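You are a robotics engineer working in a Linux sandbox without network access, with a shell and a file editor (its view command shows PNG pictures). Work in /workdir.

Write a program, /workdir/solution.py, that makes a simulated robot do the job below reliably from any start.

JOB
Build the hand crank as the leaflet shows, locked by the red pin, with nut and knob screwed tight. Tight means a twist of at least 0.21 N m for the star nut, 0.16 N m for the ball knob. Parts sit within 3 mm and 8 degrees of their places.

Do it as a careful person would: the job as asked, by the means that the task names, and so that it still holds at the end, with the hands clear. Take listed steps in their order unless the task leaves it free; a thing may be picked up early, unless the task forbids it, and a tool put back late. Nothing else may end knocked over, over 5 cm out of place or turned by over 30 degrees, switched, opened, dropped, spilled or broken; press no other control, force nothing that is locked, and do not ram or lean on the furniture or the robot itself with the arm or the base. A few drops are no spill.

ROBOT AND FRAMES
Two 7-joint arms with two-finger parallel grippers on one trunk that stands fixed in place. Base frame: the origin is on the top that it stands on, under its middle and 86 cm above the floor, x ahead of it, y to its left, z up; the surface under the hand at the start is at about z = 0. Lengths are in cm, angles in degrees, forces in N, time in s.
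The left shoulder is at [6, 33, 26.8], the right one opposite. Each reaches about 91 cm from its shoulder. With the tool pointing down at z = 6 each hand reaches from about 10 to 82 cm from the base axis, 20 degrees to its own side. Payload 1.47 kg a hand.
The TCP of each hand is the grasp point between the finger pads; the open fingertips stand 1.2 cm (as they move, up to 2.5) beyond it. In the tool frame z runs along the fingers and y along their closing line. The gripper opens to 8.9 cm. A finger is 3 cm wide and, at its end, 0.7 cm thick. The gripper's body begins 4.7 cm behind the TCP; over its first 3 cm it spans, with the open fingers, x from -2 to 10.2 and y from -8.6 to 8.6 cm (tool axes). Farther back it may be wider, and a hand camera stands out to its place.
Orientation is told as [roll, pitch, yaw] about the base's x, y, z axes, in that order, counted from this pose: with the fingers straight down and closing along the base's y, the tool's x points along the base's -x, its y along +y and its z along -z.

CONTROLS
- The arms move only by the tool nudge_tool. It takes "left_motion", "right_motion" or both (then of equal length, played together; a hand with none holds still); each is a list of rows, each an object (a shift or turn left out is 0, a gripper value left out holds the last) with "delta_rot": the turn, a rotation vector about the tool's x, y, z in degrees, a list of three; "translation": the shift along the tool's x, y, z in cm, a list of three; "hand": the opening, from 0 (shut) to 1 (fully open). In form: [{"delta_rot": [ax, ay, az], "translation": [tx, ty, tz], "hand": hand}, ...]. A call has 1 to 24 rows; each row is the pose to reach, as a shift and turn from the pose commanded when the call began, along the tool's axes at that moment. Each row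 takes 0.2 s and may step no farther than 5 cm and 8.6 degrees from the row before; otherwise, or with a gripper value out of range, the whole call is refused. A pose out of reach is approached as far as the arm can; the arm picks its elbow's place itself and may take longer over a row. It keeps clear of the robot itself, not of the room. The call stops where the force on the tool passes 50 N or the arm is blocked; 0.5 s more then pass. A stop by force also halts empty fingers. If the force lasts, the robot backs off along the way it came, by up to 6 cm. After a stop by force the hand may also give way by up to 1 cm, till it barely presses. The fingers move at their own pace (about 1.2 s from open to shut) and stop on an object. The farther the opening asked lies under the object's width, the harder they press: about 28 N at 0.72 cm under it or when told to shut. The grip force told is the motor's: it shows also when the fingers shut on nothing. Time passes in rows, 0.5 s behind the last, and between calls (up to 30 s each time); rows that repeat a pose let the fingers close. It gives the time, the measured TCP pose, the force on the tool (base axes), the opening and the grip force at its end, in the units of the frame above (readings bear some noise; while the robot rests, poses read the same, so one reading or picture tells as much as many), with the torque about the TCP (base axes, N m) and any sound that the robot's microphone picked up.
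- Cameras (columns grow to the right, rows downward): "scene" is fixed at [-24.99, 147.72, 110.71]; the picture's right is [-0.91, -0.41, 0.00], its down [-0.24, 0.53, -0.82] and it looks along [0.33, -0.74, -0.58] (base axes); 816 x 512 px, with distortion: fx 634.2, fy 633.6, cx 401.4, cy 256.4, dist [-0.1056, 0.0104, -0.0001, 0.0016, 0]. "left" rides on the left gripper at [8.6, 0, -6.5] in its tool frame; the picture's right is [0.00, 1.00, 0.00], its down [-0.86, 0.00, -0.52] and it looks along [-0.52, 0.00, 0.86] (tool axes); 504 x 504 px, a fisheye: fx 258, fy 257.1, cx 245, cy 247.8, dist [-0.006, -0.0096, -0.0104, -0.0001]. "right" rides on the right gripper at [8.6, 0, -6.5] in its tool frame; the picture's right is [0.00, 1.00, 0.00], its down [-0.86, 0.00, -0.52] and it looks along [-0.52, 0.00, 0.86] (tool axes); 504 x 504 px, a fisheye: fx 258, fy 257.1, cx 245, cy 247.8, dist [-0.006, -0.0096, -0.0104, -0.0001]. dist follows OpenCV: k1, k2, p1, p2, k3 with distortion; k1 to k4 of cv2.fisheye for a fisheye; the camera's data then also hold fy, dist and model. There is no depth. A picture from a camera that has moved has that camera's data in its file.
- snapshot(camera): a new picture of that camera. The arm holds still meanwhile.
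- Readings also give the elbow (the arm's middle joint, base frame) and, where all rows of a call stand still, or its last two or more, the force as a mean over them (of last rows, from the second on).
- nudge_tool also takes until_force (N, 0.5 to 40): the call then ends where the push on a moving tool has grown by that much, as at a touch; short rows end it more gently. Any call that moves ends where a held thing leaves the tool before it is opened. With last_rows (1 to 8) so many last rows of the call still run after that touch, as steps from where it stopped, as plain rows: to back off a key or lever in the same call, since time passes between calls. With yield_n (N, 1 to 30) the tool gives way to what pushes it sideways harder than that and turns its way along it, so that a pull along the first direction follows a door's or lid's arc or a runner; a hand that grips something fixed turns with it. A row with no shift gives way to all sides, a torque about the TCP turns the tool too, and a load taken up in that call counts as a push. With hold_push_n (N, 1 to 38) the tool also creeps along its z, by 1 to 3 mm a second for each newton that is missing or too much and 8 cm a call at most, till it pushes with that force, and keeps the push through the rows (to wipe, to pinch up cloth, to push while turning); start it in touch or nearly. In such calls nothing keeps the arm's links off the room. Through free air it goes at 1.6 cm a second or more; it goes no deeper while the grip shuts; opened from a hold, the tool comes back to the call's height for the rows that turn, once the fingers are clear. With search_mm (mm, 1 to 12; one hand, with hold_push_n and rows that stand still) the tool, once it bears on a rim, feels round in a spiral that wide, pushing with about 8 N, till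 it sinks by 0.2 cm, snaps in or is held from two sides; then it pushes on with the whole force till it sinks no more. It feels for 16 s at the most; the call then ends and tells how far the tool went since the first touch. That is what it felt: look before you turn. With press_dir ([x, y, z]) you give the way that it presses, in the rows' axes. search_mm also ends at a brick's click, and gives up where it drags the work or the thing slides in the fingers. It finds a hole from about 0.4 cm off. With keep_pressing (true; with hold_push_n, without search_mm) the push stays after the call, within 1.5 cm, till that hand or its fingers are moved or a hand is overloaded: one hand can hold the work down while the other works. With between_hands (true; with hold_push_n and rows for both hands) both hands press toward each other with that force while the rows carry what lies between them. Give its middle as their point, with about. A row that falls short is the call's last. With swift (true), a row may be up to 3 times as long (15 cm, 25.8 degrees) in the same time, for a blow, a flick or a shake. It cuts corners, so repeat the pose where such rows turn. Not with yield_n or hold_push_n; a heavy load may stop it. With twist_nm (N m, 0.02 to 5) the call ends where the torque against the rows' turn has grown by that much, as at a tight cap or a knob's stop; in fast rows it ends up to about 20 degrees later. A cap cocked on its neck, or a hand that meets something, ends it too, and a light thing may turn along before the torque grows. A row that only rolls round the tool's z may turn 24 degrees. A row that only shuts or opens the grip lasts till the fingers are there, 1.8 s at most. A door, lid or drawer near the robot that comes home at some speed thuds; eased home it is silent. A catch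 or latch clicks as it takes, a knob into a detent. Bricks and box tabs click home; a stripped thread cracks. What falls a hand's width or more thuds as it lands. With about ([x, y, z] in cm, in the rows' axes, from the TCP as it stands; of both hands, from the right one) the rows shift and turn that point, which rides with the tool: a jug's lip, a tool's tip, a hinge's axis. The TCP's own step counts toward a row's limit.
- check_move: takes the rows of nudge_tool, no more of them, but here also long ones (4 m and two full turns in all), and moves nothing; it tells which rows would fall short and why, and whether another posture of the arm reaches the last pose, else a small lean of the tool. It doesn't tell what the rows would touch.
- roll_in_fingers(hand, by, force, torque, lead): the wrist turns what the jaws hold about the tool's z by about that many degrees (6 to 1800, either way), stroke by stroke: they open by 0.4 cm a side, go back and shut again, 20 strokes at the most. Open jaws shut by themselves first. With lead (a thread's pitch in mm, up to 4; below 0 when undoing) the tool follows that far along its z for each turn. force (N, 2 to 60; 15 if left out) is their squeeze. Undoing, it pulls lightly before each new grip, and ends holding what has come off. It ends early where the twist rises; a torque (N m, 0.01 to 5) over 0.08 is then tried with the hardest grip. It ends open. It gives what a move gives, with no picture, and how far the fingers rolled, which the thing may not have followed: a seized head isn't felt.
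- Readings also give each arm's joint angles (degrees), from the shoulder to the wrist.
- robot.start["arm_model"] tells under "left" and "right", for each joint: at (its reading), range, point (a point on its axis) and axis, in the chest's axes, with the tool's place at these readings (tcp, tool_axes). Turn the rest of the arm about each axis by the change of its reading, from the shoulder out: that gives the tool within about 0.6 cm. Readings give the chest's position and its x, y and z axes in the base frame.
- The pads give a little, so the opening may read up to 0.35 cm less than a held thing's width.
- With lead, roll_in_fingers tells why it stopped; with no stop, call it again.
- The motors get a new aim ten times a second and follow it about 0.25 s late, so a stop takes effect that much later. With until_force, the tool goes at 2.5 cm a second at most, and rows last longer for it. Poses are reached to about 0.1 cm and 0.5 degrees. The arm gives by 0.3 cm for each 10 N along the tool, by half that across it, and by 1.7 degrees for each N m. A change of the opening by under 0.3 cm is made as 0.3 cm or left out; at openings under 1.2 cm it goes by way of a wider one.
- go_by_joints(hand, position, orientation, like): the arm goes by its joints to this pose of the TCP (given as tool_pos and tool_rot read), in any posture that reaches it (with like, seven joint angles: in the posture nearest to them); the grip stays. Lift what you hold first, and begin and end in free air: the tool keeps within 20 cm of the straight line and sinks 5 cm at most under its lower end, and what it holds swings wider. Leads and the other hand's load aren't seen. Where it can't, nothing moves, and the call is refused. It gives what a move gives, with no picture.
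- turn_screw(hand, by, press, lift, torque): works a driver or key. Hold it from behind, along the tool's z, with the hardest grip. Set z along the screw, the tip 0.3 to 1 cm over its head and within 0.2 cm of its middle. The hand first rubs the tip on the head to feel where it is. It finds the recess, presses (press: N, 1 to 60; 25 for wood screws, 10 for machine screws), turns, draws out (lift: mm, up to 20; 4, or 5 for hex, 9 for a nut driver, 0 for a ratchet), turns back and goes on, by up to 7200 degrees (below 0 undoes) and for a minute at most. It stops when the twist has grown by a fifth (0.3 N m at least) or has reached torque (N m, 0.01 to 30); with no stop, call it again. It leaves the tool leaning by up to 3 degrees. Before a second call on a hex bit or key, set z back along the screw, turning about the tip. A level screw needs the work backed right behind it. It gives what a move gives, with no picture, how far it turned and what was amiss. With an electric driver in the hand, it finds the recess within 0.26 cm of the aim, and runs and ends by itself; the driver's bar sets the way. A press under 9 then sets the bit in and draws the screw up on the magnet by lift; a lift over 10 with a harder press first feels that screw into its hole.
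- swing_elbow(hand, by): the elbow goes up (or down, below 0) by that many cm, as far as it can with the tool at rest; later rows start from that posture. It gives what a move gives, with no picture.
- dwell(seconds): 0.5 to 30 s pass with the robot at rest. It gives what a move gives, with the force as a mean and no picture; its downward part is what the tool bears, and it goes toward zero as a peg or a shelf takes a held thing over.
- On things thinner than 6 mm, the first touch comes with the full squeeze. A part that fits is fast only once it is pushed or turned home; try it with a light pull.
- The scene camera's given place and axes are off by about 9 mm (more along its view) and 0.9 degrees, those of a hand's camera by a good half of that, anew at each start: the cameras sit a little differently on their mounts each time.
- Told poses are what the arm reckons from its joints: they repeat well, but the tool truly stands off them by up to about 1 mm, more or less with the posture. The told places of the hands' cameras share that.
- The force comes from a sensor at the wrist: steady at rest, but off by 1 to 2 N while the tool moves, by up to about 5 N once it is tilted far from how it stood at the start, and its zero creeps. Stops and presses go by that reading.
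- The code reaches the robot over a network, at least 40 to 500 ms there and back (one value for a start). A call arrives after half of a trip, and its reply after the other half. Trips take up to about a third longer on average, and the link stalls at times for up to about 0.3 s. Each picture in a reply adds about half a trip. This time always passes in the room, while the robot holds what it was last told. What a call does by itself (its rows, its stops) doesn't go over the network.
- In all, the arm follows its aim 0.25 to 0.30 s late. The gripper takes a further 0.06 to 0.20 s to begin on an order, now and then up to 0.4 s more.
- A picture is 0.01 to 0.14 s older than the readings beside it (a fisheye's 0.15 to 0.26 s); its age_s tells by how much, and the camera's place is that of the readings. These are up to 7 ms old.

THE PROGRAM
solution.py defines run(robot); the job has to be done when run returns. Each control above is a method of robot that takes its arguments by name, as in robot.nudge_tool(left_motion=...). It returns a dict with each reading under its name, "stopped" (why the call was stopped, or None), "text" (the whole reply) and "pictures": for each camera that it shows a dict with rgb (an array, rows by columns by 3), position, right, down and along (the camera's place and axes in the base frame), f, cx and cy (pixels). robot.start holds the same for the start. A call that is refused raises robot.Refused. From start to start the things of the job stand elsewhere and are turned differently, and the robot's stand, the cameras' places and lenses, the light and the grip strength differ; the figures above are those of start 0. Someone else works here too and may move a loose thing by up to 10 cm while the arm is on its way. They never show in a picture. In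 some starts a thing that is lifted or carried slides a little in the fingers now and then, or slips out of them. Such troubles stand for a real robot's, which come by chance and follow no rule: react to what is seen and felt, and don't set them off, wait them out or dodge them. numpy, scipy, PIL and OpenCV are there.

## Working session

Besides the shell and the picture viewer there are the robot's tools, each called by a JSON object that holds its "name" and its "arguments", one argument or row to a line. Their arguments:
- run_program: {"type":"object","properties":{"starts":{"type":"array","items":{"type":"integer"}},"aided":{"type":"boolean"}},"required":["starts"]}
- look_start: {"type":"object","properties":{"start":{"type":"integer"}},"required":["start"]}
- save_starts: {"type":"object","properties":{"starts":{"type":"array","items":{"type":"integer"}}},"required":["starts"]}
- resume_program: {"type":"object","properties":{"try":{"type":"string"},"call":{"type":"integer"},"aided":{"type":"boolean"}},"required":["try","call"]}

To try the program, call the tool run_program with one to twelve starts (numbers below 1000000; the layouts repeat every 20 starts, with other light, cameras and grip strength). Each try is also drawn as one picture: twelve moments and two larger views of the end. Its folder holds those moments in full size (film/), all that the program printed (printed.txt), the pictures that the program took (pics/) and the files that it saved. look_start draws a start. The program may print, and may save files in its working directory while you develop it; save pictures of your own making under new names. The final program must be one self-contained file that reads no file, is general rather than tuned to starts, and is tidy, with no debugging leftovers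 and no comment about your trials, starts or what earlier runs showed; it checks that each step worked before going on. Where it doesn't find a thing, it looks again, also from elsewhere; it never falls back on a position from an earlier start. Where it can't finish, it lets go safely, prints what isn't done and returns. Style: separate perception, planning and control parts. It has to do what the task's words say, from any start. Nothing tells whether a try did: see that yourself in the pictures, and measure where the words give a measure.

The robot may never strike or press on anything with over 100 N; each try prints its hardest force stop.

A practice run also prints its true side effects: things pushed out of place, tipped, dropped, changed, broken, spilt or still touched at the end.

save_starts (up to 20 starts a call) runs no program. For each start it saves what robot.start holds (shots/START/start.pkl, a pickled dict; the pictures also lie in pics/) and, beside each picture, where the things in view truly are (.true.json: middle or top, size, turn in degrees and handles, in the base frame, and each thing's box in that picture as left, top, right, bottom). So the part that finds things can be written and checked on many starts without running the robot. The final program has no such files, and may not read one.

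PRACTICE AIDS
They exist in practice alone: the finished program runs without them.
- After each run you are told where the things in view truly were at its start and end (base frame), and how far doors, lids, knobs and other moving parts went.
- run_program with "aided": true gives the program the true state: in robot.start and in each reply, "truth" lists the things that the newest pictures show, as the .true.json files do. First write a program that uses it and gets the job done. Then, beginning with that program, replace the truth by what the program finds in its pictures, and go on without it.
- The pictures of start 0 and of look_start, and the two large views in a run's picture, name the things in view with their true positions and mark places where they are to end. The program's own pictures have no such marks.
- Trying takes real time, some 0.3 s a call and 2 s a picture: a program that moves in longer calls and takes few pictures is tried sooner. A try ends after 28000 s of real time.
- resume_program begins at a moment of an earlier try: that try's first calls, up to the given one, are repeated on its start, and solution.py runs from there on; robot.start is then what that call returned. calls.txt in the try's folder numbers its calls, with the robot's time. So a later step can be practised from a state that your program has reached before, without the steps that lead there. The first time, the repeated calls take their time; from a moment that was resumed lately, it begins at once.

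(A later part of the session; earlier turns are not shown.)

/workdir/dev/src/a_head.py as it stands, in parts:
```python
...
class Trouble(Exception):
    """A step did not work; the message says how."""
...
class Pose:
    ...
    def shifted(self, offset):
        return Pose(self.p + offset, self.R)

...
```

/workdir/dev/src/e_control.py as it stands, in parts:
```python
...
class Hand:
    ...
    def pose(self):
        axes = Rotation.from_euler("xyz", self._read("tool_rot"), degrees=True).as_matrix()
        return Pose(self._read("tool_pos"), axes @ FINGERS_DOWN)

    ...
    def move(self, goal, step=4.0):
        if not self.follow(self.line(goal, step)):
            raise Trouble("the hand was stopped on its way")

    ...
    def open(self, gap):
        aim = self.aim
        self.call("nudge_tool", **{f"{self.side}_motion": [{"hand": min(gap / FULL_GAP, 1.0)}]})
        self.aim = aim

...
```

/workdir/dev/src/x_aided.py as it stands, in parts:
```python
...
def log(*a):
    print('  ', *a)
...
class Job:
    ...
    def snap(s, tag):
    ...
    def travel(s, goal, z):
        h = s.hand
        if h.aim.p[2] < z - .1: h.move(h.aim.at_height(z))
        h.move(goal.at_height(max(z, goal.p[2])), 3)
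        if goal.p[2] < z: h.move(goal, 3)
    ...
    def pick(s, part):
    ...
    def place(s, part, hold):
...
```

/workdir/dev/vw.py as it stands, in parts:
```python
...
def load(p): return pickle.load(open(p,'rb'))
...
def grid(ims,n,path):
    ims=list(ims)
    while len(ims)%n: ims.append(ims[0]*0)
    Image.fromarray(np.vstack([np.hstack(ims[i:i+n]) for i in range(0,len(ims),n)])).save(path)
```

```bash
cd /workdir; cat dev/src/e_control.py dev/src/x_aided.py
```

```text
# =============================================================================
# Control
# =============================================================================

class Hand:
    """One arm: its readings, and moves given as poses in the base frame."""

    def __init__(self, robot, side):
        self.robot, self.side, self.reading = robot, side, robot.start
        self.shoulder = np.array(robot.start["arm_model"][side]["point"][0]) + robot.start["chest position"]
        self.aim = self.pose

    def _read(self, name):
        return np.array(self.reading[f"{self.side}_{name}"], float)

    @property
    def pose(self):
        axes = Rotation.from_euler("xyz", self._read("tool_rot"), degrees=True).as_matrix()
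        return Pose(self._read("tool_pos"), axes @ FINGERS_DOWN)

    @property
    def force(self):
        steady = f"{self.side}_mean force" in self.reading
        return self._read("mean force" if steady else "contact_force")

    @property
    def twist(self):
        """The torque against a clockwise turn about the tool's z."""
        return -float(self._read("wrist_torque") @ self.pose.axis)

    @property
    def gap(self):
        return float(self._read("finger_gap"))

    @property
    def outward(self):
        return unit(flat(self.aim.p - self.shoulder))

    def call(self, control, **arguments):
        """Runs a control of the robot that leaves the tool where it ends."""
        self.reading = getattr(self.robot, control)(**arguments)
        self.aim = self.pose
        return self.reading

    def _rows(self, poses):
        steps = [self.aim.inverse() @ pose for pose in poses]
        return [{"translation": step.p.tolist(), "delta_rot": turn_vector(step.R).tolist()} for step in steps]

    def follow(self, poses, **options):
        """Goes through the poses, one a row. False if it was stopped on the way."""
        for first in range(0, len(poses), 20):
            batch = poses[first:first + 20]
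            reply = self.call("nudge_tool", **{f"{self.side}_motion": self._rows(batch)}, **options)
            if reply["stopped"] or "hold_push_n" in options:
                return not reply["stopped"]
            if "out of reach" in reply["text"]:
                raise Trouble("the arm fell short of a pose")
            self.aim = batch[-1]
        return True

    def line(self, goal, step=4.0, swing=8.0):
        """Poses from the aim to the goal, turning the way for which the last joint has room."""
        start = self.aim
        yaw = wrap(tool_yaw(goal.R) - tool_yaw(start.R))
        wrist = self._read("joint angles")[6] + yaw - wrap(bearing(goal.p - self.shoulder) - bearing(self.outward))
        yaw += wrap(wrist) - wrist
        lean = turn_vector(start.R.T @ turn(UP * -yaw) @ goal.R)
        count = math.ceil(max(np.linalg.norm(goal.p - start.p) / step,
                              (abs(yaw) + np.linalg.norm(lean)) / swing, 1))
        return [Pose(start.p + (goal.p - start.p) * s, turn(UP * yaw * s) @ start.R @ turn(lean * s))
                for s in np.arange(1, count + 1) / count]

    def move(self, goal, step=4.0):
        if not self.follow(self.line(goal, step)):
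            raise Trouble("the hand was stopped on its way")

    def settle(self, goal, step=4.0):
        """A move through free air, repeated until little is left of its error."""
        self.move(goal, step)
        for _ in range(3):
            self.aim = self.pose
            if (np.linalg.norm(self.aim.p - goal.p) < 0.04
                    and np.linalg.norm(turn_vector(self.aim.R.T @ goal.R)) < 0.35):
                return
            self.move(goal)

    def feel(self, goal, step=0.1, force=3.0):
        """Creeps towards the goal. True if it touched something first."""
        poses = self.line(goal, step)
        return not self.follow(poses + poses[-1:] * 2, until_force=force)

    def nudge(self, offset=(0, 0, 0), rotation=(0, 0, 0), pivot=None):
        """A small step from the aim, then a rest for steady readings."""
        poses = [self.aim.turned(np.multiply(rotation, s), pivot).shifted(np.multiply(offset, s))
                 for s in (0.5, 1, 1, 1)]
        return self.follow(poses)

    def reaches(self, poses):
        reply = self.robot.check_move(**{f"{self.side}_motion": self._rows(poses)})
        return reply

    def open(self, gap):
        aim = self.aim
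        self.call("nudge_tool", **{f"{self.side}_motion": [{"hand": min(gap / FULL_GAP, 1.0)}]})
        self.aim = aim

    def shut(self):
        self.open(0.0)

    def picture(self):
        """The hand camera's picture; the hand first rests for as long as the picture lags."""
        self.follow([self.aim] * 2)
        return self.robot.snapshot(camera=self.side)


class Fitter:
    """Moves in which the hand, or the part in it, touches the work."""

    MOST_PUSH = 26.0

    def __init__(self, hand):
        self.hand = hand

    def _relief(self, force):
        """The sideways step that takes a sideways force off the tool."""
        return flat(force) * 0.04

    def _righting(self, axes):
        """The turn that takes most of a tilt away from the given axes out of the tool."""
        return flat(turn_vector(axes @ self.hand.pose.R.T)) * 0.7

    def find_hole(self, hold, goal, reach=3.0):
        """Feels round for the hole from its rim, then stands the part straight again."""
        hand = self.hand
        down = (hand.aim.R.T @ -goal.axis).tolist()
        hand.follow([hand.aim] * 2, hold_push_n=4, search_mm=reach, press_dir=down)
        part = hand.aim @ hold
        hand.nudge(rotation=turn_vector(goal.R @ part.R.T), pivot=part.p)

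    def push(self, axes, pivot_depth, zero, floor):
        """Pushes straight down in short steps until the tool sinks no more or is at the floor.

        The arm gives outward as it pushes, so each step also goes a little inward.
        """
        hand, stalls = self.hand, 0
        for _ in range(45):
            force, before = hand.force - zero, hand.pose.p
            if stalls >= 2 or before[2] < floor:
                return
            depth = min(0.2, (self.MOST_PUSH - force[2]) * 0.04)
            hand.nudge(self._relief(force) - (UP + 0.4 * hand.outward) * depth,
                       self._righting(axes), before - UP * pivot_depth)
            stuck = before[2] - hand.pose.p[2] < 0.04 and (hand.force - zero)[2] > self.MOST_PUSH - 7
            stalls = stalls + 1 if stuck else 0

    def wobble(self, angle, pivot_depth):
        """Rocks the pressed part round its axis, to work it past a catch."""
        start = self.hand.aim
        pivot = self.hand.pose.p - UP * pivot_depth
        poses = []
        for row in range(18):
            size, phase = angle * min(1, (row + 1) / 3, (17 - row) / 3), row * math.pi / 4
            poses.append(start.turned([size * math.cos(phase), size * math.sin(phase), 0], pivot))
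        self.hand.follow(poses + [start] * 2)

    def unload(self, axes, pivot_depth, zero):
        """Eases the tool off until it bears on nothing."""
        hand = self.hand
        for _ in range(7):
            force = hand.force - zero
            if np.linalg.norm(force) < 2.0:
                break
            outward = hand.outward
            hand.nudge(force * 0.05 + (UP * (force @ outward) + outward * force[2]) * 0.03,
                       self._righting(axes), hand.pose.p - UP * pivot_depth)
        hand.aim = hand.pose

    def press_home(self, axes, pivot_depth, zero, home):
        """Presses a tight part down until the tool is at the height home. True if it got there."""
        hand, angle = self.hand, 2.0
        for _ in range(9):
            before = hand.pose.p[2]
            self.push(axes, pivot_depth, zero, home - 0.6)
            log('pushed', hand.pose.p.round(2), hand.force, 'home', round(home, 2))
            if hand.pose.p[2] < home + 0.25:
                break
            angle = 3.0 if hand.pose.p[2] < before - 0.3 else min(angle + 0.75, 5.0)
            self.wobble(angle, pivot_depth)
        reached = hand.pose.p[2] < home + 0.25
        self.unload(axes, pivot_depth, zero)
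        return reached

    def screw_down(self, part, start):
        """Turns the gripped part from the tool pose start until it is tight; gives the turns made."""
        hand, turns = self.hand, 0.0
        while turns < 14:
            reply = hand.call("roll_in_fingers", hand=hand.side, by=720, force=15,
                              torque=part.twist, lead=THREAD_PITCH * 10)
            turns += reply["fingers rolled"] / 360
            log('rolled', reply["fingers rolled"], reply["stopped"], hand.pose.p.round(2), hand.force)
            place = start.p + start.axis * THREAD_PITCH * min(turns, 7)
            hand.settle(Pose(place, align(hand.pose.axis, start.axis) @ hand.pose.R))
            if reply["stopped"] or "stopped" in reply["text"]:
                break
        return turns

    def tighten(self, part):
        """Grips the part and twists it in small steps; gives the torque that it held."""
        hand = self.hand
        rest = hand.twist
        hand.shut()
        if abs(hand.gap - part.width) > 0.5:
            return 0.0
        turned = 0.0
        while turned < 25 and hand.twist - rest < part.twist:
            hand.nudge(rotation=hand.aim.axis * 1.0)
            turned += 1.0
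        held = hand.twist - rest
        log('tighten', turned, round(held, 2), hand.force, hand.gap)
        hand.nudge(rotation=hand.aim.axis * -1.0)
        return held


import pickle
LOG = []
TRUE = {BRONZE: 'bronze thrust', BUSHING: 'brass bushing', SPROCKET: 'chain sprocket', ARM: 'crank arm', STEEL: 'steel top', NUT: 'star nut', PIN: 'lock pin', KNOB: 'ball knob', MOUNT: 'crank mount'}
def log(*a):
    print('  ', *a)
def true_pose(part, reply):
    for t in reply['truth']:
        if TRUE[part] in t['name']:
            P = Pose.upright(t['centre'], t['yaw'])
            if part is ARM: P = P @ Pose(R=turn(EY * t['tilt']))
            P = P @ Pose({ARM: [-5.8, 0, -1.25], MOUNT: [-5, 0, -4.8]}.get(part, [0, 0, -part.height / 2]))
            P.true = t
            return P
class Job:
    def __init__(s, robot):
        s.robot = robot; s.hand = Hand(robot, 'left'); s.fit = Fitter(s.hand); s.known = {}; s.first = {}
    def snap(s, tag):
        r = s.hand.picture()
        c = {k: v for k, v in r['pictures']['left'].items() if k != 'rgb'}
        LOG.append(dict(tag=tag, cam=c, tool=(s.hand.pose.p, s.hand.pose.R), gap=s.hand.gap, truth=r['truth'], clock=s.hand.reading['clock']))
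        for part in TRUE:
            P = true_pose(part, r)
            if P is not None:
                old = s.known.get(part)
                if old is not None and not tag.startswith(part.name) and np.linalg.norm(old.p - P.p) > .8 and part is not getattr(s, 'cur', None):
                    print('MOVED', tag, s.hand.reading['clock'], part.name, old.true['centre'], P.true['centre'], P.true['yaw'], P.true['tilt'])
                s.known[part] = P
        return r
    def travel(s, goal, z):
        h = s.hand
        if h.aim.p[2] < z - .1: h.move(h.aim.at_height(z))
        h.move(goal.at_height(max(z, goal.p[2])), 3)
        if goal.p[2] < z: h.move(goal, 3)
    def looks(s, tag, tool):
        top = tool.shifted(flat(tool.R[:, 0]) * -CAMERA_OFFSET).at_height(19)
        if np.linalg.norm(flat(top.p - s.hand.shoulder)) < 20: top = tool.at_height(19)
        s.travel(top, 19); s.snap(tag + ' top')
    def prepare(s):
        r = Hand(s.robot, 'right'); r.move(Pose([34, -27, 31], tool_axes(60)))
        h = s.hand
        h.move(Pose([32, 46, 28], tool_axes(-90)))
        for x, y, z, yaw in [(32, 46, 26, -90), (32, 30, 26, -90), (32, 14, 26, -90), (32, -2, 26, -90), (30, 10, 22, -150), (32, 22, 24, -210), (32, 34, 22, -270), (28, 34, 22, -180)]:
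            h.move(Pose([x, y, z], tool_axes(yaw))); s.snap('survey')
        m = s.known[MOUNT]
        h.open(1.0)
        spot = Pose(m.at([9.8, 0, BAR_TOP + finger_length(1.0)]), tool_axes(-90))
        s.travel(spot.shifted(UP * 1.2), 19); s.snap('touch')
        h.feel(spot.shifted(-UP), .06, 2); s.board = h.pose.p[2] - finger_length(h.gap) - BAR_TOP; log('board', round(s.board, 2))
    def offs(s, part, hold):
        P = s.known[part]; now = s.hand.pose @ hold
        return (P.p - now.p).round(2), P.true['yaw'], P.true['tilt'], s.hand.gap
    def pick(s, part):
        h = s.hand
        h.open(part.width + 1.6)
        g = plan_grasp(part, s.known[part], s.board, h.shoulder)
        s.looks(part.name, g)
        for k in range(3):
            P = s.known[part]
            g = plan_grasp(part, P, s.board, h.shoulder)
            pre = g.shifted(UP * (part.height - part.tips + 2))
            s.travel(pre, 19); h.settle(pre); s.snap(part.name + ' over')
            if np.linalg.norm(s.known[part].p - P.p) < .3: break
            print('MOVED late', part.name, P.true['centre'], s.known[part].true)
        if h.feel(g, .25, 4): log('touched on the way', h.pose.p, g.p)
        h.settle(g); h.shut()
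        hold = h.pose.inverse() @ Pose([*P.p[:2], P.p[2]], P.R)
        s.snap(part.name + ' grip')
        if abs(h.gap - part.width) > .3:
            print('MISSED', part.name, h.gap, s.known[part].true); h.open(part.width + 1.6); return None
        h.move(h.aim.shifted(UP * (6 if part is PIN else 3)), 1); s.snap(part.name + ' lifted')
        o = s.offs(part, hold)
        if np.linalg.norm(o[0]) > .15 or o[2] > 1: print('SLID lifted', part.name, o)
        return hold
    def place(s, part, hold):
        h = s.hand; fit = s.fit
        seat = plan_seat(part, s.known[MOUNT], s.known[ARM])
        goal = facing(part, seat.goal, hold, WORK_YAW)
        tool = goal @ hold.inverse()
        hang = h.pose.p[2] - (h.pose @ hold).p[2]
        s.travel(tool.shifted(goal.axis * (seat.entry + .6)), s.board + SPINDLE_TOP + 1.5 + hang)
        h.settle(tool.shifted(goal.axis * (seat.entry + .6))); s.snap(part.name + ' above')
        o = s.offs(part, hold)
        if abs(h.gap - part.width) > .4:
            print('LOST', part.name, h.reading['clock'], s.known[part].true); return False
        if np.linalg.norm(o[0]) > .15 or o[2] > 1 + goal.tilt:
            print('SLID above', part.name, o)
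            hold = h.pose.inverse() @ Pose(s.known[part].p, (h.pose @ hold).R); tool = goal @ hold.inverse(); h.settle(tool.shifted(goal.axis * (seat.entry + .6)))
        zero = h.force
        for k in range(6):
            left = ((h.aim @ hold).p - goal.p) @ goal.axis
            touched = h.feel(h.aim.shifted(-goal.axis * (left + .5)), .12)
            left = ((h.pose @ hold).p - goal.p) @ goal.axis
            log(part.name, 'stop', touched, round(left, 2), (h.pose.p - tool.p)[:2].round(2), h.gap)
            if left < seat.slack: break
            if any(abs(left - r) < .25 for r in seat.rims) and k < 4:
                fit.find_hole(hold, goal); continue
            if part is SPROCKET:
                h.open(part.width + .5); h.settle(Pose(h.pose.p, tool.R)); zero = h.force
                h.feel(h.aim.shifted(-UP * (left + .6)), .08, 2); h.shut()
                hold = Pose([0, 0, finger_length(part.width) + SPROCKET_SHOULDER], hold.R); tool = goal @ hold.inverse()
            s.snap(part.name + ' tight')
            if not fit.press_home(tool.R, 3.0, zero, tool.p[2]): print('NOT HOME', part.name)
            break
        s.snap(part.name + ' seated')
        if part.twist:
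            turns = fit.screw_down(part, h.pose); t = fit.tighten(part); log('turns', turns, t)
        h.open(part.width + 1.2); h.move(h.aim.shifted(UP * 4), 2)
        v = Pose(goal.p, tool_axes(-90)).at_height(19.5)
        s.travel(v, 19.5); s.snap(part.name + ' done'); h.move(v.shifted([0, -8.6, 0])); s.snap(part.name + ' done top')
        t = s.known[part].true; log('=>', part.name, t['centre'], t['yaw'], t['tilt'])
        return True
def run(robot):
    j = Job(robot)
    try:
        j.prepare()
        for part in LEAFLET_ORDER:
            j.cur = part
            for k in range(3):
                hold = j.pick(part)
                if hold is not None and j.place(part, hold): break
                j.hand.open(8.9); j.hand.move(j.hand.aim.at_height(24))
                for y in (40, 22, 4): j.hand.move(Pose([32, y, 26], tool_axes(-90))); j.snap(part.name + ' search')
                print('NOW', j.known[part].true)
                if j.known[part].true['tilt'] > 10: raise Trouble('fallen')
    except (Trouble, robot.Refused) as e:
        print('TROUBLE', e, j.hand.reading['text'][-300:] if 'reach' in j.hand.reading['text'] else '', j.hand.pose.p, j.hand.reading['left_joint angles'])
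    finally:
        pickle.dump(LOG, open('log.pkl', 'wb'))
```

```bash
cd /workdir; tail -5 runs/027_start7/calls.txt | cut -c1-400; cat runs/027_start7/printed.txt | tail -40 | cut -c1-250; ls runs/027_start7 runs/027_start7/pics | head -80; cat dev/vw.py dev/ba.py mont.py
```

```text
231 285.0 s snapshot
232 286.3 s nudge_tool
233 287.3 s nudge_tool
234 287.4 s snapshot
235 288.6 s nudge_tool
   board 3.31
   bronze washer stop True 0.06 [-0.01 -0.01] 3.31
   => bronze washer [31.3, 26.0, 6.8] -17.0 0
   brass bushing stop True 0.04 [-0.02  0.  ] 1.79
   => brass bushing [31.3, 26.0, 8.9] -90.0 0
   sprocket stop True 3.51 [-0.02  0.07] 2.42
   pushed [31.26 26.03 13.68] [ 0.1   0.55 24.7 ] home 11.39
   pushed [31.25 26.09 13.36] [-0.52 -1.6  24.21] home 11.39
   pushed [31.19 26.03 11.38] [-0.09 -1.75 25.42] home 11.39
   => sprocket [31.2, 26.0, 8.9] -90.0 0
TROUBLE the hand was stopped on its way  [36.84  7.98 16.83] [-25.6, -20.1, 61.8, 136.6, 21.7, 55.3, 111.8]
runs/027_start7:
calls.txt
film
film.png
log.pkl
pics
printed.txt
solution.py

runs/027_start7/pics:
000_left.json
000_left.png
000_right.json
000_right.png
000_scene.json
000_scene.png
006_left.json
006_left.png
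009_left.json
009_left.png
013_left.json
013_left.png
017_left.json
017_left.png
020_left.json
020_left.png
024_left.json
024_left.png
027_left.json
027_left.png
031_left.json
031_left.png
037_left.json
037_left.png
045_left.json
045_left.png
054_left.json
054_left.png
064_left.json
064_left.png
067_left.json
067_left.png
078_left.json
078_left.png
085_left.json
085_left.png
092_left.json
092_left.png
095_left.json
095_left.png
100_left.json
100_left.png
109_left.json
109_left.png
118_left.json
118_left.png
122_left.json
122_left.png
132_left.json
132_left.png
139_left.json
139_left.png
145_left.json
145_left.png
149_left.json
149_left.png
153_left.json
153_left.png
162_left.json
162_left.png
171_left.json
171_left.png
174_left.json
174_left.png
184_left.json
184_left.png
196_left.json
196_left.png
235_left.json
235_left.png
import pickle,numpy as np,cv2
from PIL import Image
def load(p): return pickle.load(open(p,'rb'))
def project(cam,P):
    P=np.asarray(P,float); d=P-np.array(cam['position'])
    x=d@np.array(cam['right']);y=d@np.array(cam['down']);z=d@np.array(cam['along'])
    k=cam['dist']
    if cam['model']=='fisheye':
        r=np.hypot(x,y)+1e-12; th=np.arctan2(r,z); t2=th*th
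        s=th*(1+t2*(k[0]+t2*(k[1]+t2*(k[2]+t2*k[3]))))/r
        return np.stack([cam['cx']+cam['f']*x*s,cam['cy']+cam['fy']*y*s],-1)
    x=x/z;y=y/z;r2=x*x+y*y;s=1+r2*(k[0]+r2*(k[1]+r2*k[4]))
    return np.stack([cam['cx']+cam['f']*(x*s+2*k[2]*x*y+k[3]*(r2+2*x*x)),cam['cy']+cam['fy']*(y*s+k[2]*(r2+2*y*y)+2*k[3]*x*y)],-1)
def plane(cam,c,u,v,w,h,res):
    a=(np.arange(int(w*res))+.5)/res-w/2;b=(np.arange(int(h*res))+.5)/res-h/2
    P=np.array(c)+a[None,:,None]*np.array(u)+b[:,None,None]*np.array(v)
    q=project(cam,P).astype(np.float32)
    return cv2.remap(cam['rgb'],q[...,0],q[...,1],cv2.INTER_CUBIC)
def grid(ims,n,path):
    ims=list(ims)
    while len(ims)%n: ims.append(ims[0]*0)
    Image.fromarray(np.vstack([np.hstack(ims[i:i+n]) for i in range(0,len(ims),n)])).save(path)
from vw import *
import glob,sys
from scipy.optimize import least_squares
from scipy.spatial.transform import Rotation as Rot
def axes(c): return np.stack([c['right'],c['down'],c['along']],1)
def rays(c,uv):
    x=(uv[...,0]-c['cx'])/c['f'];y=(uv[...,1]-c['cy'])/c['fy'];td=np.hypot(x,y)+1e-12;k=c['dist'];t=td.copy()
    for _ in range(8):
        t2=t*t;t=td/(1+t2*(k[0]+t2*(k[1]+t2*(k[2]+t2*k[3]))))
    return np.stack([x/td*np.sin(t),y/td*np.sin(t),np.cos(t)],-1)
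def corr(c,p):
    A=axes(c);c=dict(c);c['position']=c['position']+A@p[:3];B=A@Rot.from_rotvec(p[3:6],degrees=True).as_matrix()
    c['right'],c['down'],c['along']=B.T;return c
def calib(C,z0=3.3,ctr=(30,21),W=90):
    res=12;sift=cv2.SIFT_create(contrastThreshold=0.008)
    F=[]
    for c in C:
        im=plane(c,[*ctr,z0],[1,0,0],[0,1,0],W,W,res)
        a=(np.arange(W*res)+.5)/res-W/2
        P=np.stack([*np.meshgrid(a+ctr[0],a+ctr[1]),np.full((W*res,)*2,z0)],-1);q=project(c,P)
        m=(np.hypot(q[...,0]-c['cx'],q[...,1]-c['cy'])<235)&(q[...,1]<385)&~((q[...,1]>275)&(abs(q[...,0]-c['cx'])>70))
        k,d=sift.detectAndCompute(cv2.cvtColor(im,cv2.COLOR_RGB2GRAY),m.astype(np.uint8))
        xy=(np.array([x.pt for x in k])+.5)/res-W/2+ctr
        F.append((xy,d,rays(c,project(c,np.c_[xy,np.full(len(xy),z0)]))))
    M=[]
    bf=cv2.BFMatcher()
    for i in range(len(C)):
        for j in range(i):
            for m,n in bf.knnMatch(F[i][1],F[j][1],k=2):
                if m.distance<.7*n.distance and np.linalg.norm(F[i][0][m.queryIdx]-F[j][0][m.trainIdx])<4:
                    M.append((i,j,*F[i][2][m.queryIdx],*F[j][2][m.trainIdx]))
    M=np.array(M);I=M[:,0].astype(int);J=M[:,1].astype(int)
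    def f(p,full=False):
        D=[corr(c,p) for c in C];A=np.array([axes(c) for c in D]);O=np.array([c['position'] for c in D])
        a=np.einsum('nij,nj->ni',A[I],M[:,2:5]);b=np.einsum('nij,nj->ni',A[J],M[:,5:8])
        w=O[J]-O[I];ab=(a*b).sum(1);s=((a*w).sum(1)-ab*(b*w).sum(1))/(1-ab*ab+1e-9);t=(ab*(a*w).sum(1)-(b*w).sum(1))/(1-ab*ab+1e-9)
        n=np.cross(a,b);n/=np.linalg.norm(n,axis=1)[:,None]
        r=(w*n).sum(1)/(np.maximum(s,5)+np.maximum(t,5))*2*258
        if full: return r,O[I]+a*s[:,None]
        return np.r_[r,p[:3]/.5,p[3:]/.5]
    r=least_squares(f,np.zeros(6),loss='cauchy',f_scale=.7)
    e,P=f(r.x,True)
    return r.x,e,P
if __name__=='__main__':
    C=[load(p) for p in sorted(glob.glob('../runs/003_start7/*.pkl'))]
    x,e,P=calib(C)
    print(x,len(e),np.median(abs(e)),np.histogram(P[:,2],np.arange(-1,5,.1)))
    np.save('c7.npy',x)
    print(C[0]['position'],C[0]['right'],C[0]['read']['left_tool_pos'])
import pickle,numpy as np,cv2,json
from PIL import Image
for cam in ['scene','left','right']:
  for g in range(0,20,6):
    ims=[]
    for s in range(g,min(g+6,20)):
        d=pickle.load(open(f'shots/{s}/start.pkl','rb'))
        im=d['pictures'][cam]['rgb'].copy()
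        cv2.putText(im,str(s),(5,30),0,1,(255,255,0),2)
        ims.append(im)
    while len(ims)<6: ims.append(ims[0]*0)
    n=2 if cam=='scene' else 3
    M=np.vstack([np.hstack(ims[i:i+n]) for i in range(0,6,n)])
    Image.fromarray(M).save(f'v/m_{cam}_{g}.png')
for s in range(20):
    d=pickle.load(open(f'shots/{s}/start.pkl','rb'))
    print(s,d['left_tool_pos'],d['left_tool_rot'],d['right_tool_pos'],d['right_tool_rot'],d['pictures']['scene']['position'])
    T={}
    for cam in ['scene','left','right']:
        for t in json.load(open(f'shots/{s}/pics/000_{cam}.true.json'))['things']: T[t['name']]=t
    for n,t in sorted(T.items()):
        if any(k in n for k in ['washer','bush','sprock','crank','pin','star','knob']): print('    ',n,t['centre'],t.get('size'),t.get('yaw'),t.get('foot_top_z'))
```

View /workdir/start0/pics/000_scene.png

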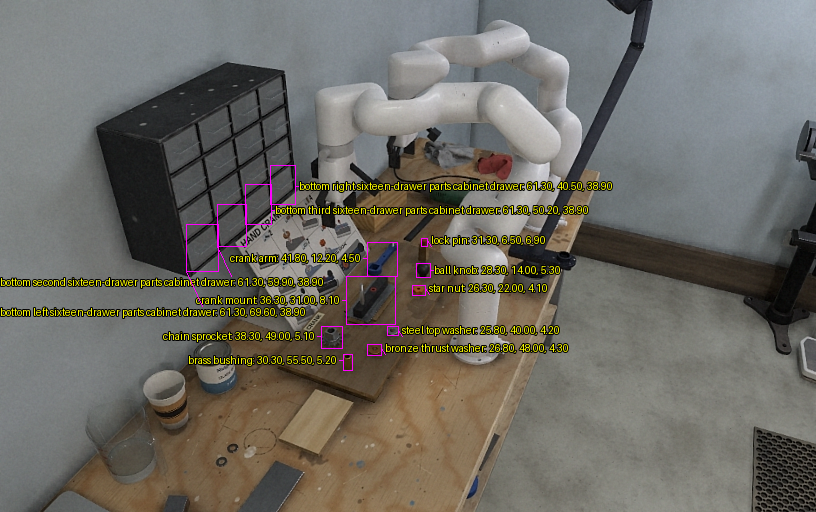

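```bash
cd /workdir; cat > dev/rl.py <<'E'
import pickle,glob,numpy as np
from PIL import Image
def run(d):
    L=pickle.load(open(d+'/log.pkl','rb'))
    P=sorted(glob.glob(d+'/pics/*_left.png'),key=lambda p:int(p.split('/')[-1].split('_')[0]))[1:]
    for l,p in zip(L,P):
        l['cam']['rgb']=np.array(Image.open(p).convert('RGB')); l['path']=p
    return L
E
cd dev; python -c "
from rl import *; from vw import *; import cv2
L=run('../runs/027_start7')
for i,l in enumerate(L): print(i,l['tag'],l['path'][-12:],l['tool'][0].round(1),round(l['clock']))
def m(idx,p,n=4):
    ims=[]
    for i in idx:
        im=L[i]['cam']['rgb'].copy(); cv2.putText(im,f'{i} '+L[i]['tag'],(5,20),0,.6,(255,255,0),2); ims.append(im)
    grid(ims,n,p)
m(range(8),'../v/a.png'); m(range(8,17),'../v/b.png',3)
"; cat ../runs/027_start7/pics/235_left.json | head -c 1500
```

```text
0 survey 006_left.png [32. 46. 26.] 8
1 survey 009_left.png [32. 30. 26.] 11
2 survey 013_left.png [32. 14. 26.] 14
3 survey 017_left.png [32.  -2.  25.9] 18
4 survey 020_left.png [30.  10.  21.9] 21
5 survey 024_left.png [32. 22. 24.] 24
6 survey 027_left.png [32. 34. 22.] 28
7 survey 031_left.png [28. 34. 22.] 32
8 touch 037_left.png [31.3 16.2 10.3] 40
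9 bronze washer top 045_left.png [22.3 38.2 19. ] 52
10 bronze washer over 054_left.png [22.4 38.1  8.8] 58
11 bronze washer grip 064_left.png [22.4 38.2  6.2] 68
12 bronze washer lifted 067_left.png [22.3 38.2  9.2] 70
13 bronze washer above 078_left.png [31.3 26.6 15.6] 79
14 bronze washer seated 085_left.png [31.3 26.6  8.8] 94
15 bronze washer done 092_left.png [31.2 26.  19.5] 99
16 bronze washer done top 095_left.png [31.2 17.4 19.5] 101
17 brass bushing top 100_left.png [25.2 45.6 18.9] 107
18 brass bushing over 109_left.png [25.3 45.6 11.6] 113
19 brass bushing grip 118_left.png [25.4 45.4  7.8] 123
20 brass bushing lifted 122_left.png [25.3 45.4 10.8] 126
21 brass bushing above 132_left.png [31.2 26.  18. ] 134
22 brass bushing seated 139_left.png [31.3 26.  11.6] 149
23 brass bushing done 145_left.png [31.3 25.9 19.5] 153
24 brass bushing done top 149_left.png [31.3 17.4 19.4] 156
25 sprocket top 153_left.png [33.3 30.4 19. ] 160
26 sprocket over 162_left.png [33.3 39.1 11.5] 166
27 sprocket grip 171_left.png [33.3 39.   7.8] 176
28 sprocket lifted 174_left.png [33.3 39.  10.8] 179
29 sprocket above 184_left.png [31.3 26.1 18. ] 187
30 sprocket tight 196_left.png [31.3 26.1 14.9] 202
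31 sprocket seated 235_left.png [31.3 26.  11.4] 255
32 sprocket done 241_left.png [31.4 26.  19.5] 260
33 sprocket done top 244_left.png [31.3 17.4 19.5] 263
34 crank arm top 248_left.png [36.9 -0.6 19. ] 267
35 crank arm over 257_left.png [36.8  8.   9.4] 274
36 crank arm grip 266_left.png [36.8  8.   5.7] 285
37 crank arm lifted 269_left.png [36.8  8.   8.7] 287
{"position": [31.54, 34.59, 17.84], "right": [0.9997, -0.0051, -0.0265], "down": [0.0093, -0.8558, 0.5172], "along": [-0.0253, -0.5172, -0.8555], "f": 258.0, "cx": 245.0, "cy": 247.8, "fy": 257.1, "dist": [-0.006, -0.0096, -0.0104, -0.0001], "model": "fisheye", "age_s": 0.191}
```

View /workdir/v/a.png

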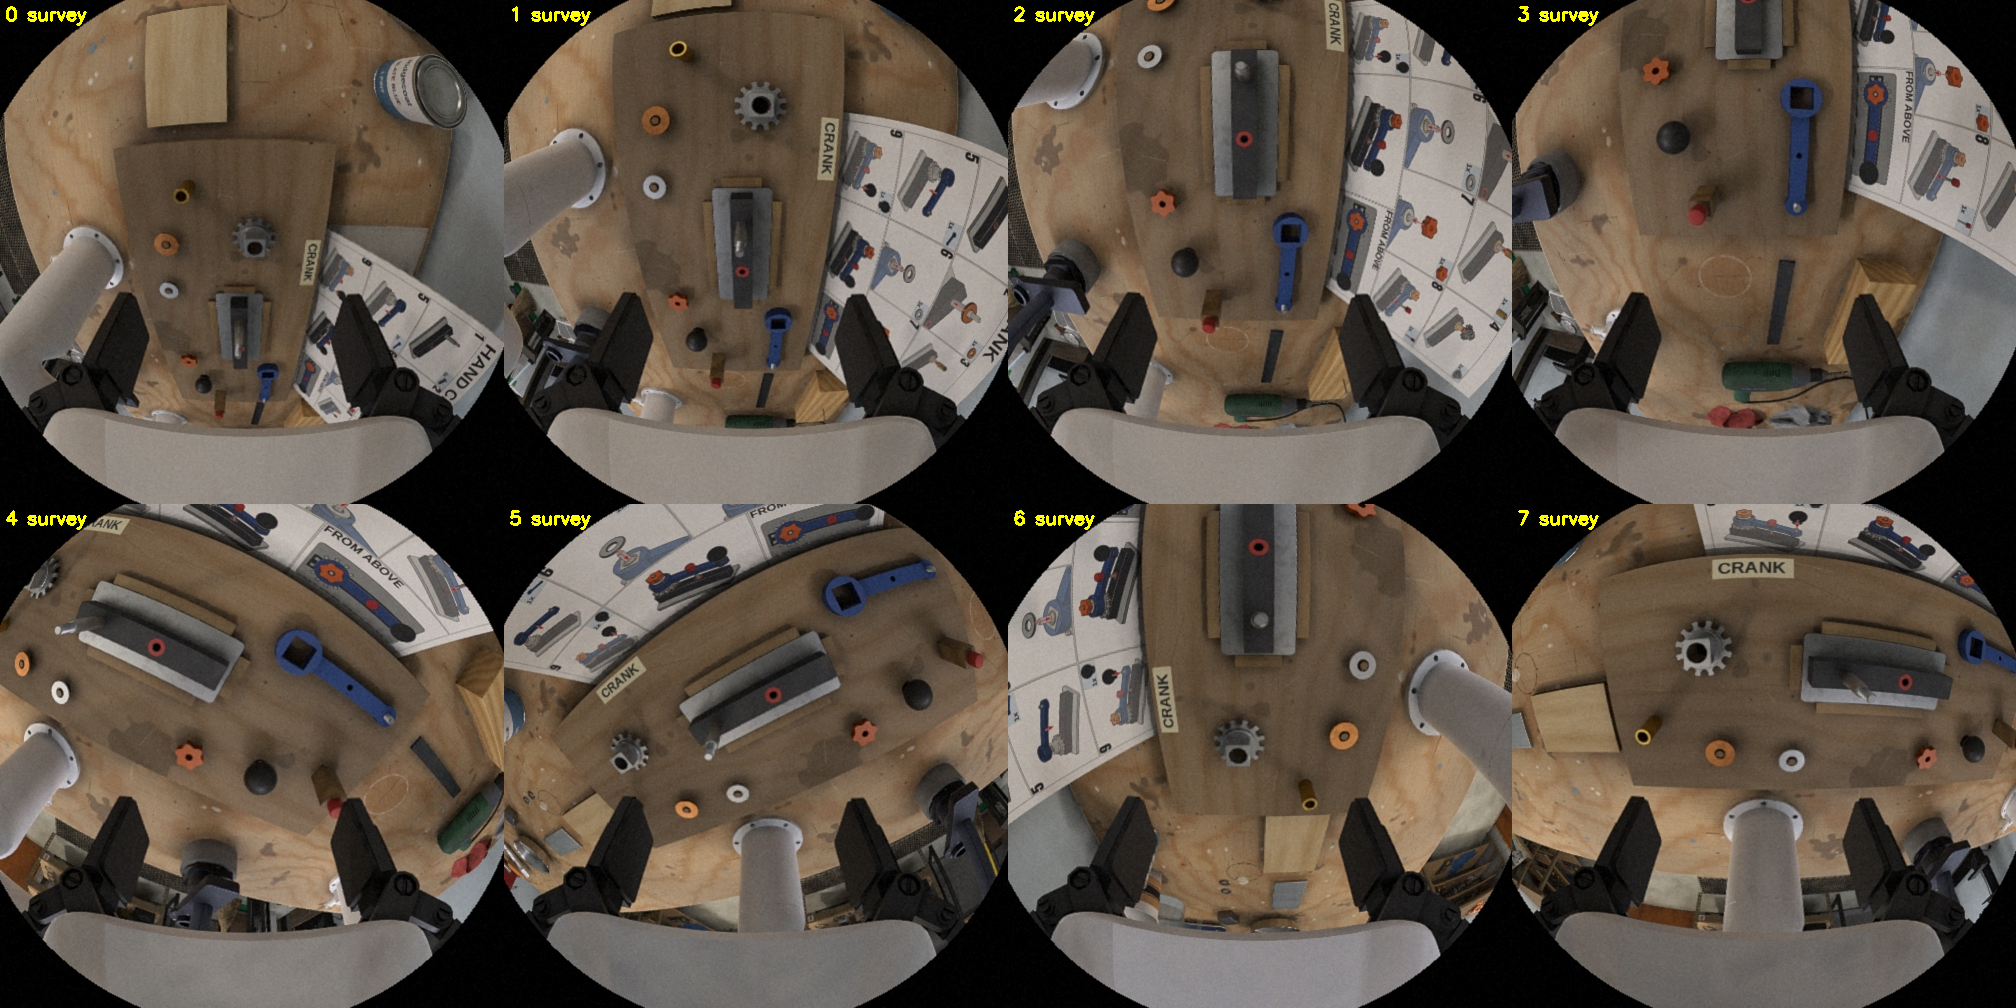

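View /workdir/v/b.png

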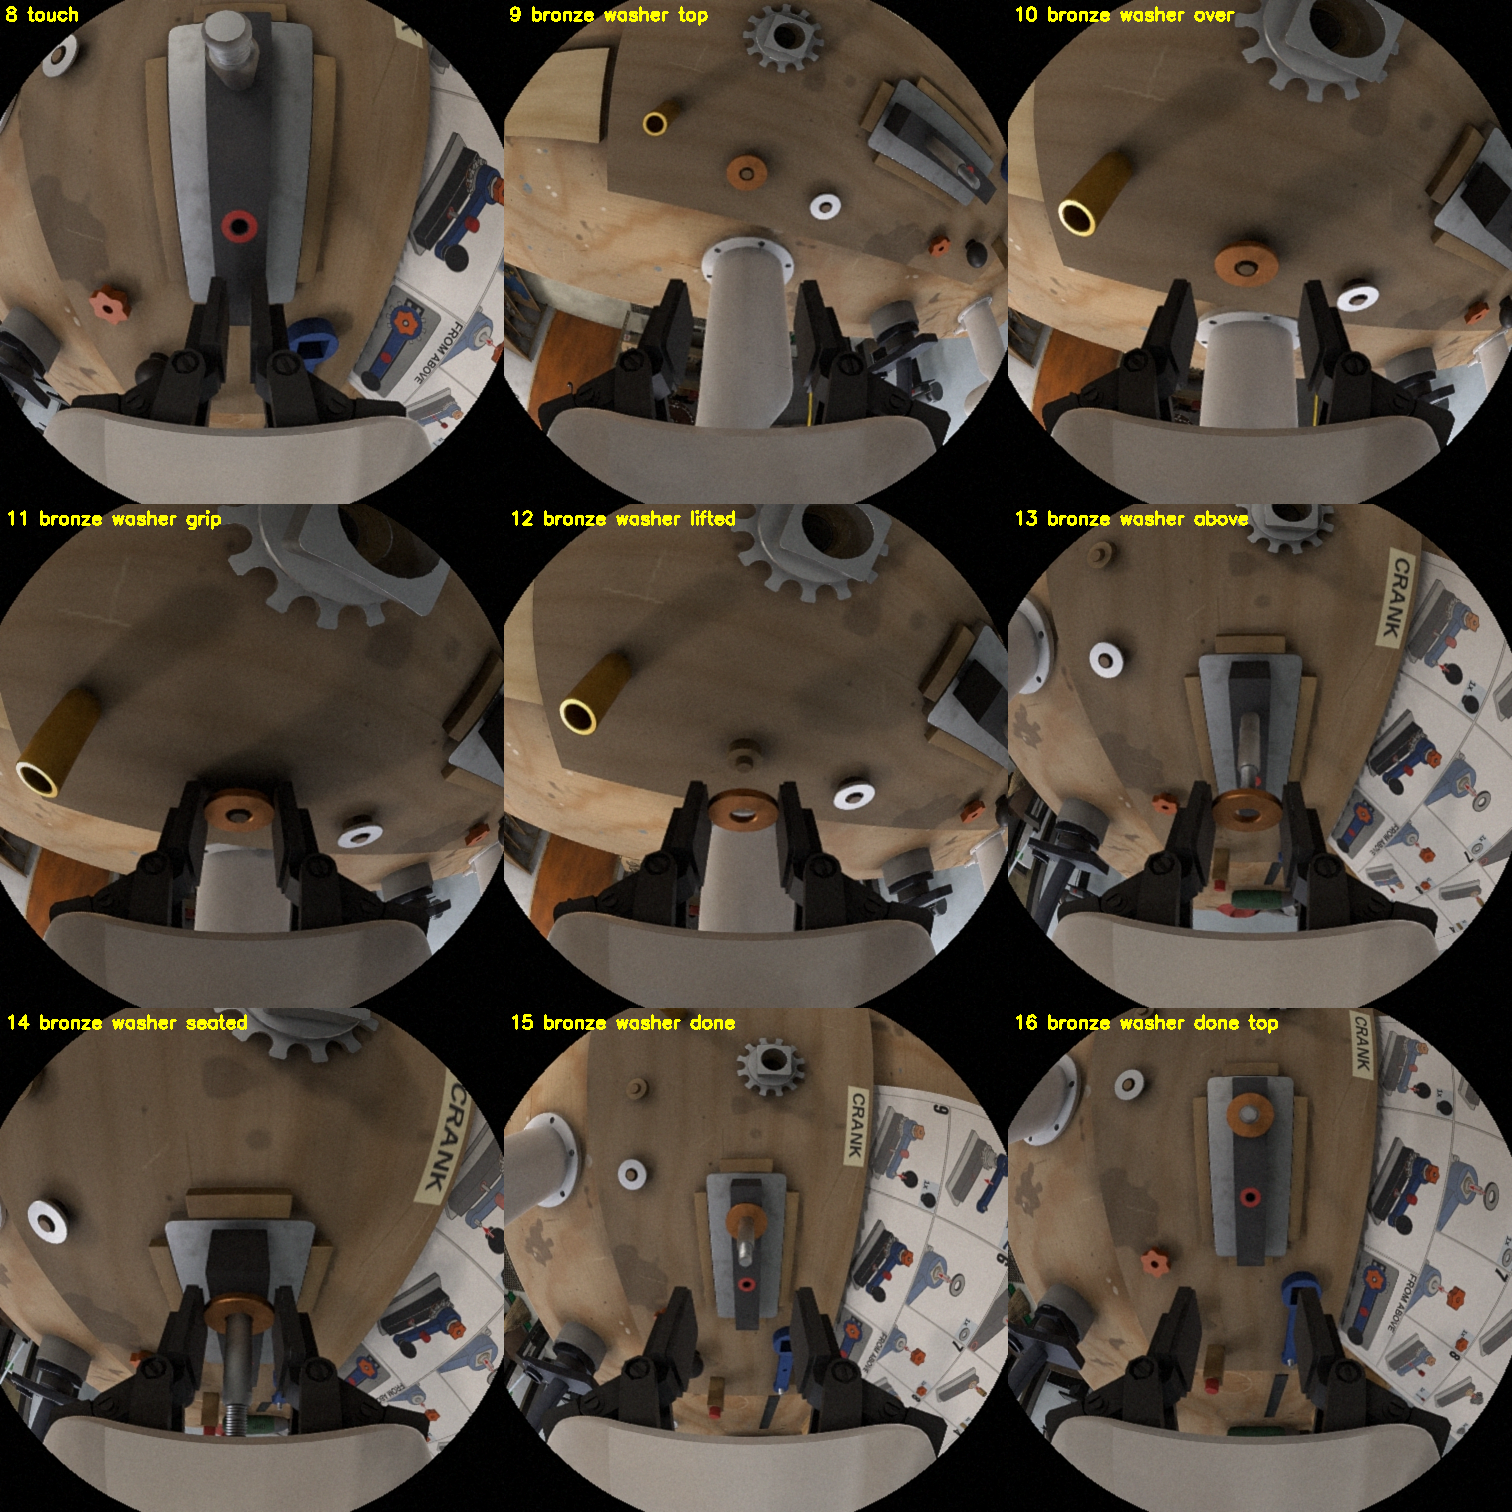

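```bash
cd /workdir/dev/src; python - <<'E'
s=open('e_control.py').read()
s=s.replace('''raise Trouble("the hand was stopped on its way")''','''raise Trouble(f"the hand was stopped on its way: {self.reading['stopped']}")''')
open('e_control.py','w').write(s)
s=open('x_aided.py').read()
s=s.replace('''                hold = j.pick(part)
                if hold is not None and j.place(part, hold): break
''','''                try:
                    hold = j.pick(part)
                    if hold is not None and j.place(part, hold): break
                except Trouble as e:
                    print('STOP', part.name, e, j.hand.reading['clock'], j.hand.pose.p.round(1), j.hand.gap, j.hand.force)
                    j.snap(part.name + ' stop'); print('   gap', j.hand.gap, j.known[part].true)
''')
s=s.replace('''s.travel(v, 19.5); s.snap(part.name + ' done'); h.move(v.shifted([0, -8.6, 0])); s.snap(part.name + ' done top')''','''s.travel(v.shifted([0, -4, 0]), 19.5); s.snap(part.name + ' done')''')
s=s.replace('''        s.snap(part.name + ' grip')\n''','')
s=s.replace('''        s.snap(part.name + ' seated')\n''','')
s=s.replace("'LOST', part.name, h.reading['clock'], s.known[part].true","'LOST', part.name, h.reading['clock'], h.gap, s.known[part].true")
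s=s.replace("print('NOW', j.known[part].true)","print('NOW', {k: j.known[part].true[k] for k in ('centre', 'yaw', 'tilt')})")
open('x_aided.py','w').write(s)
E
cat a_head.py b_parts.py d_planning.py e_control.py x_aided.py > ../../solution.py; python -m py_compile ../../solution.py
```

```text
(no output)
```

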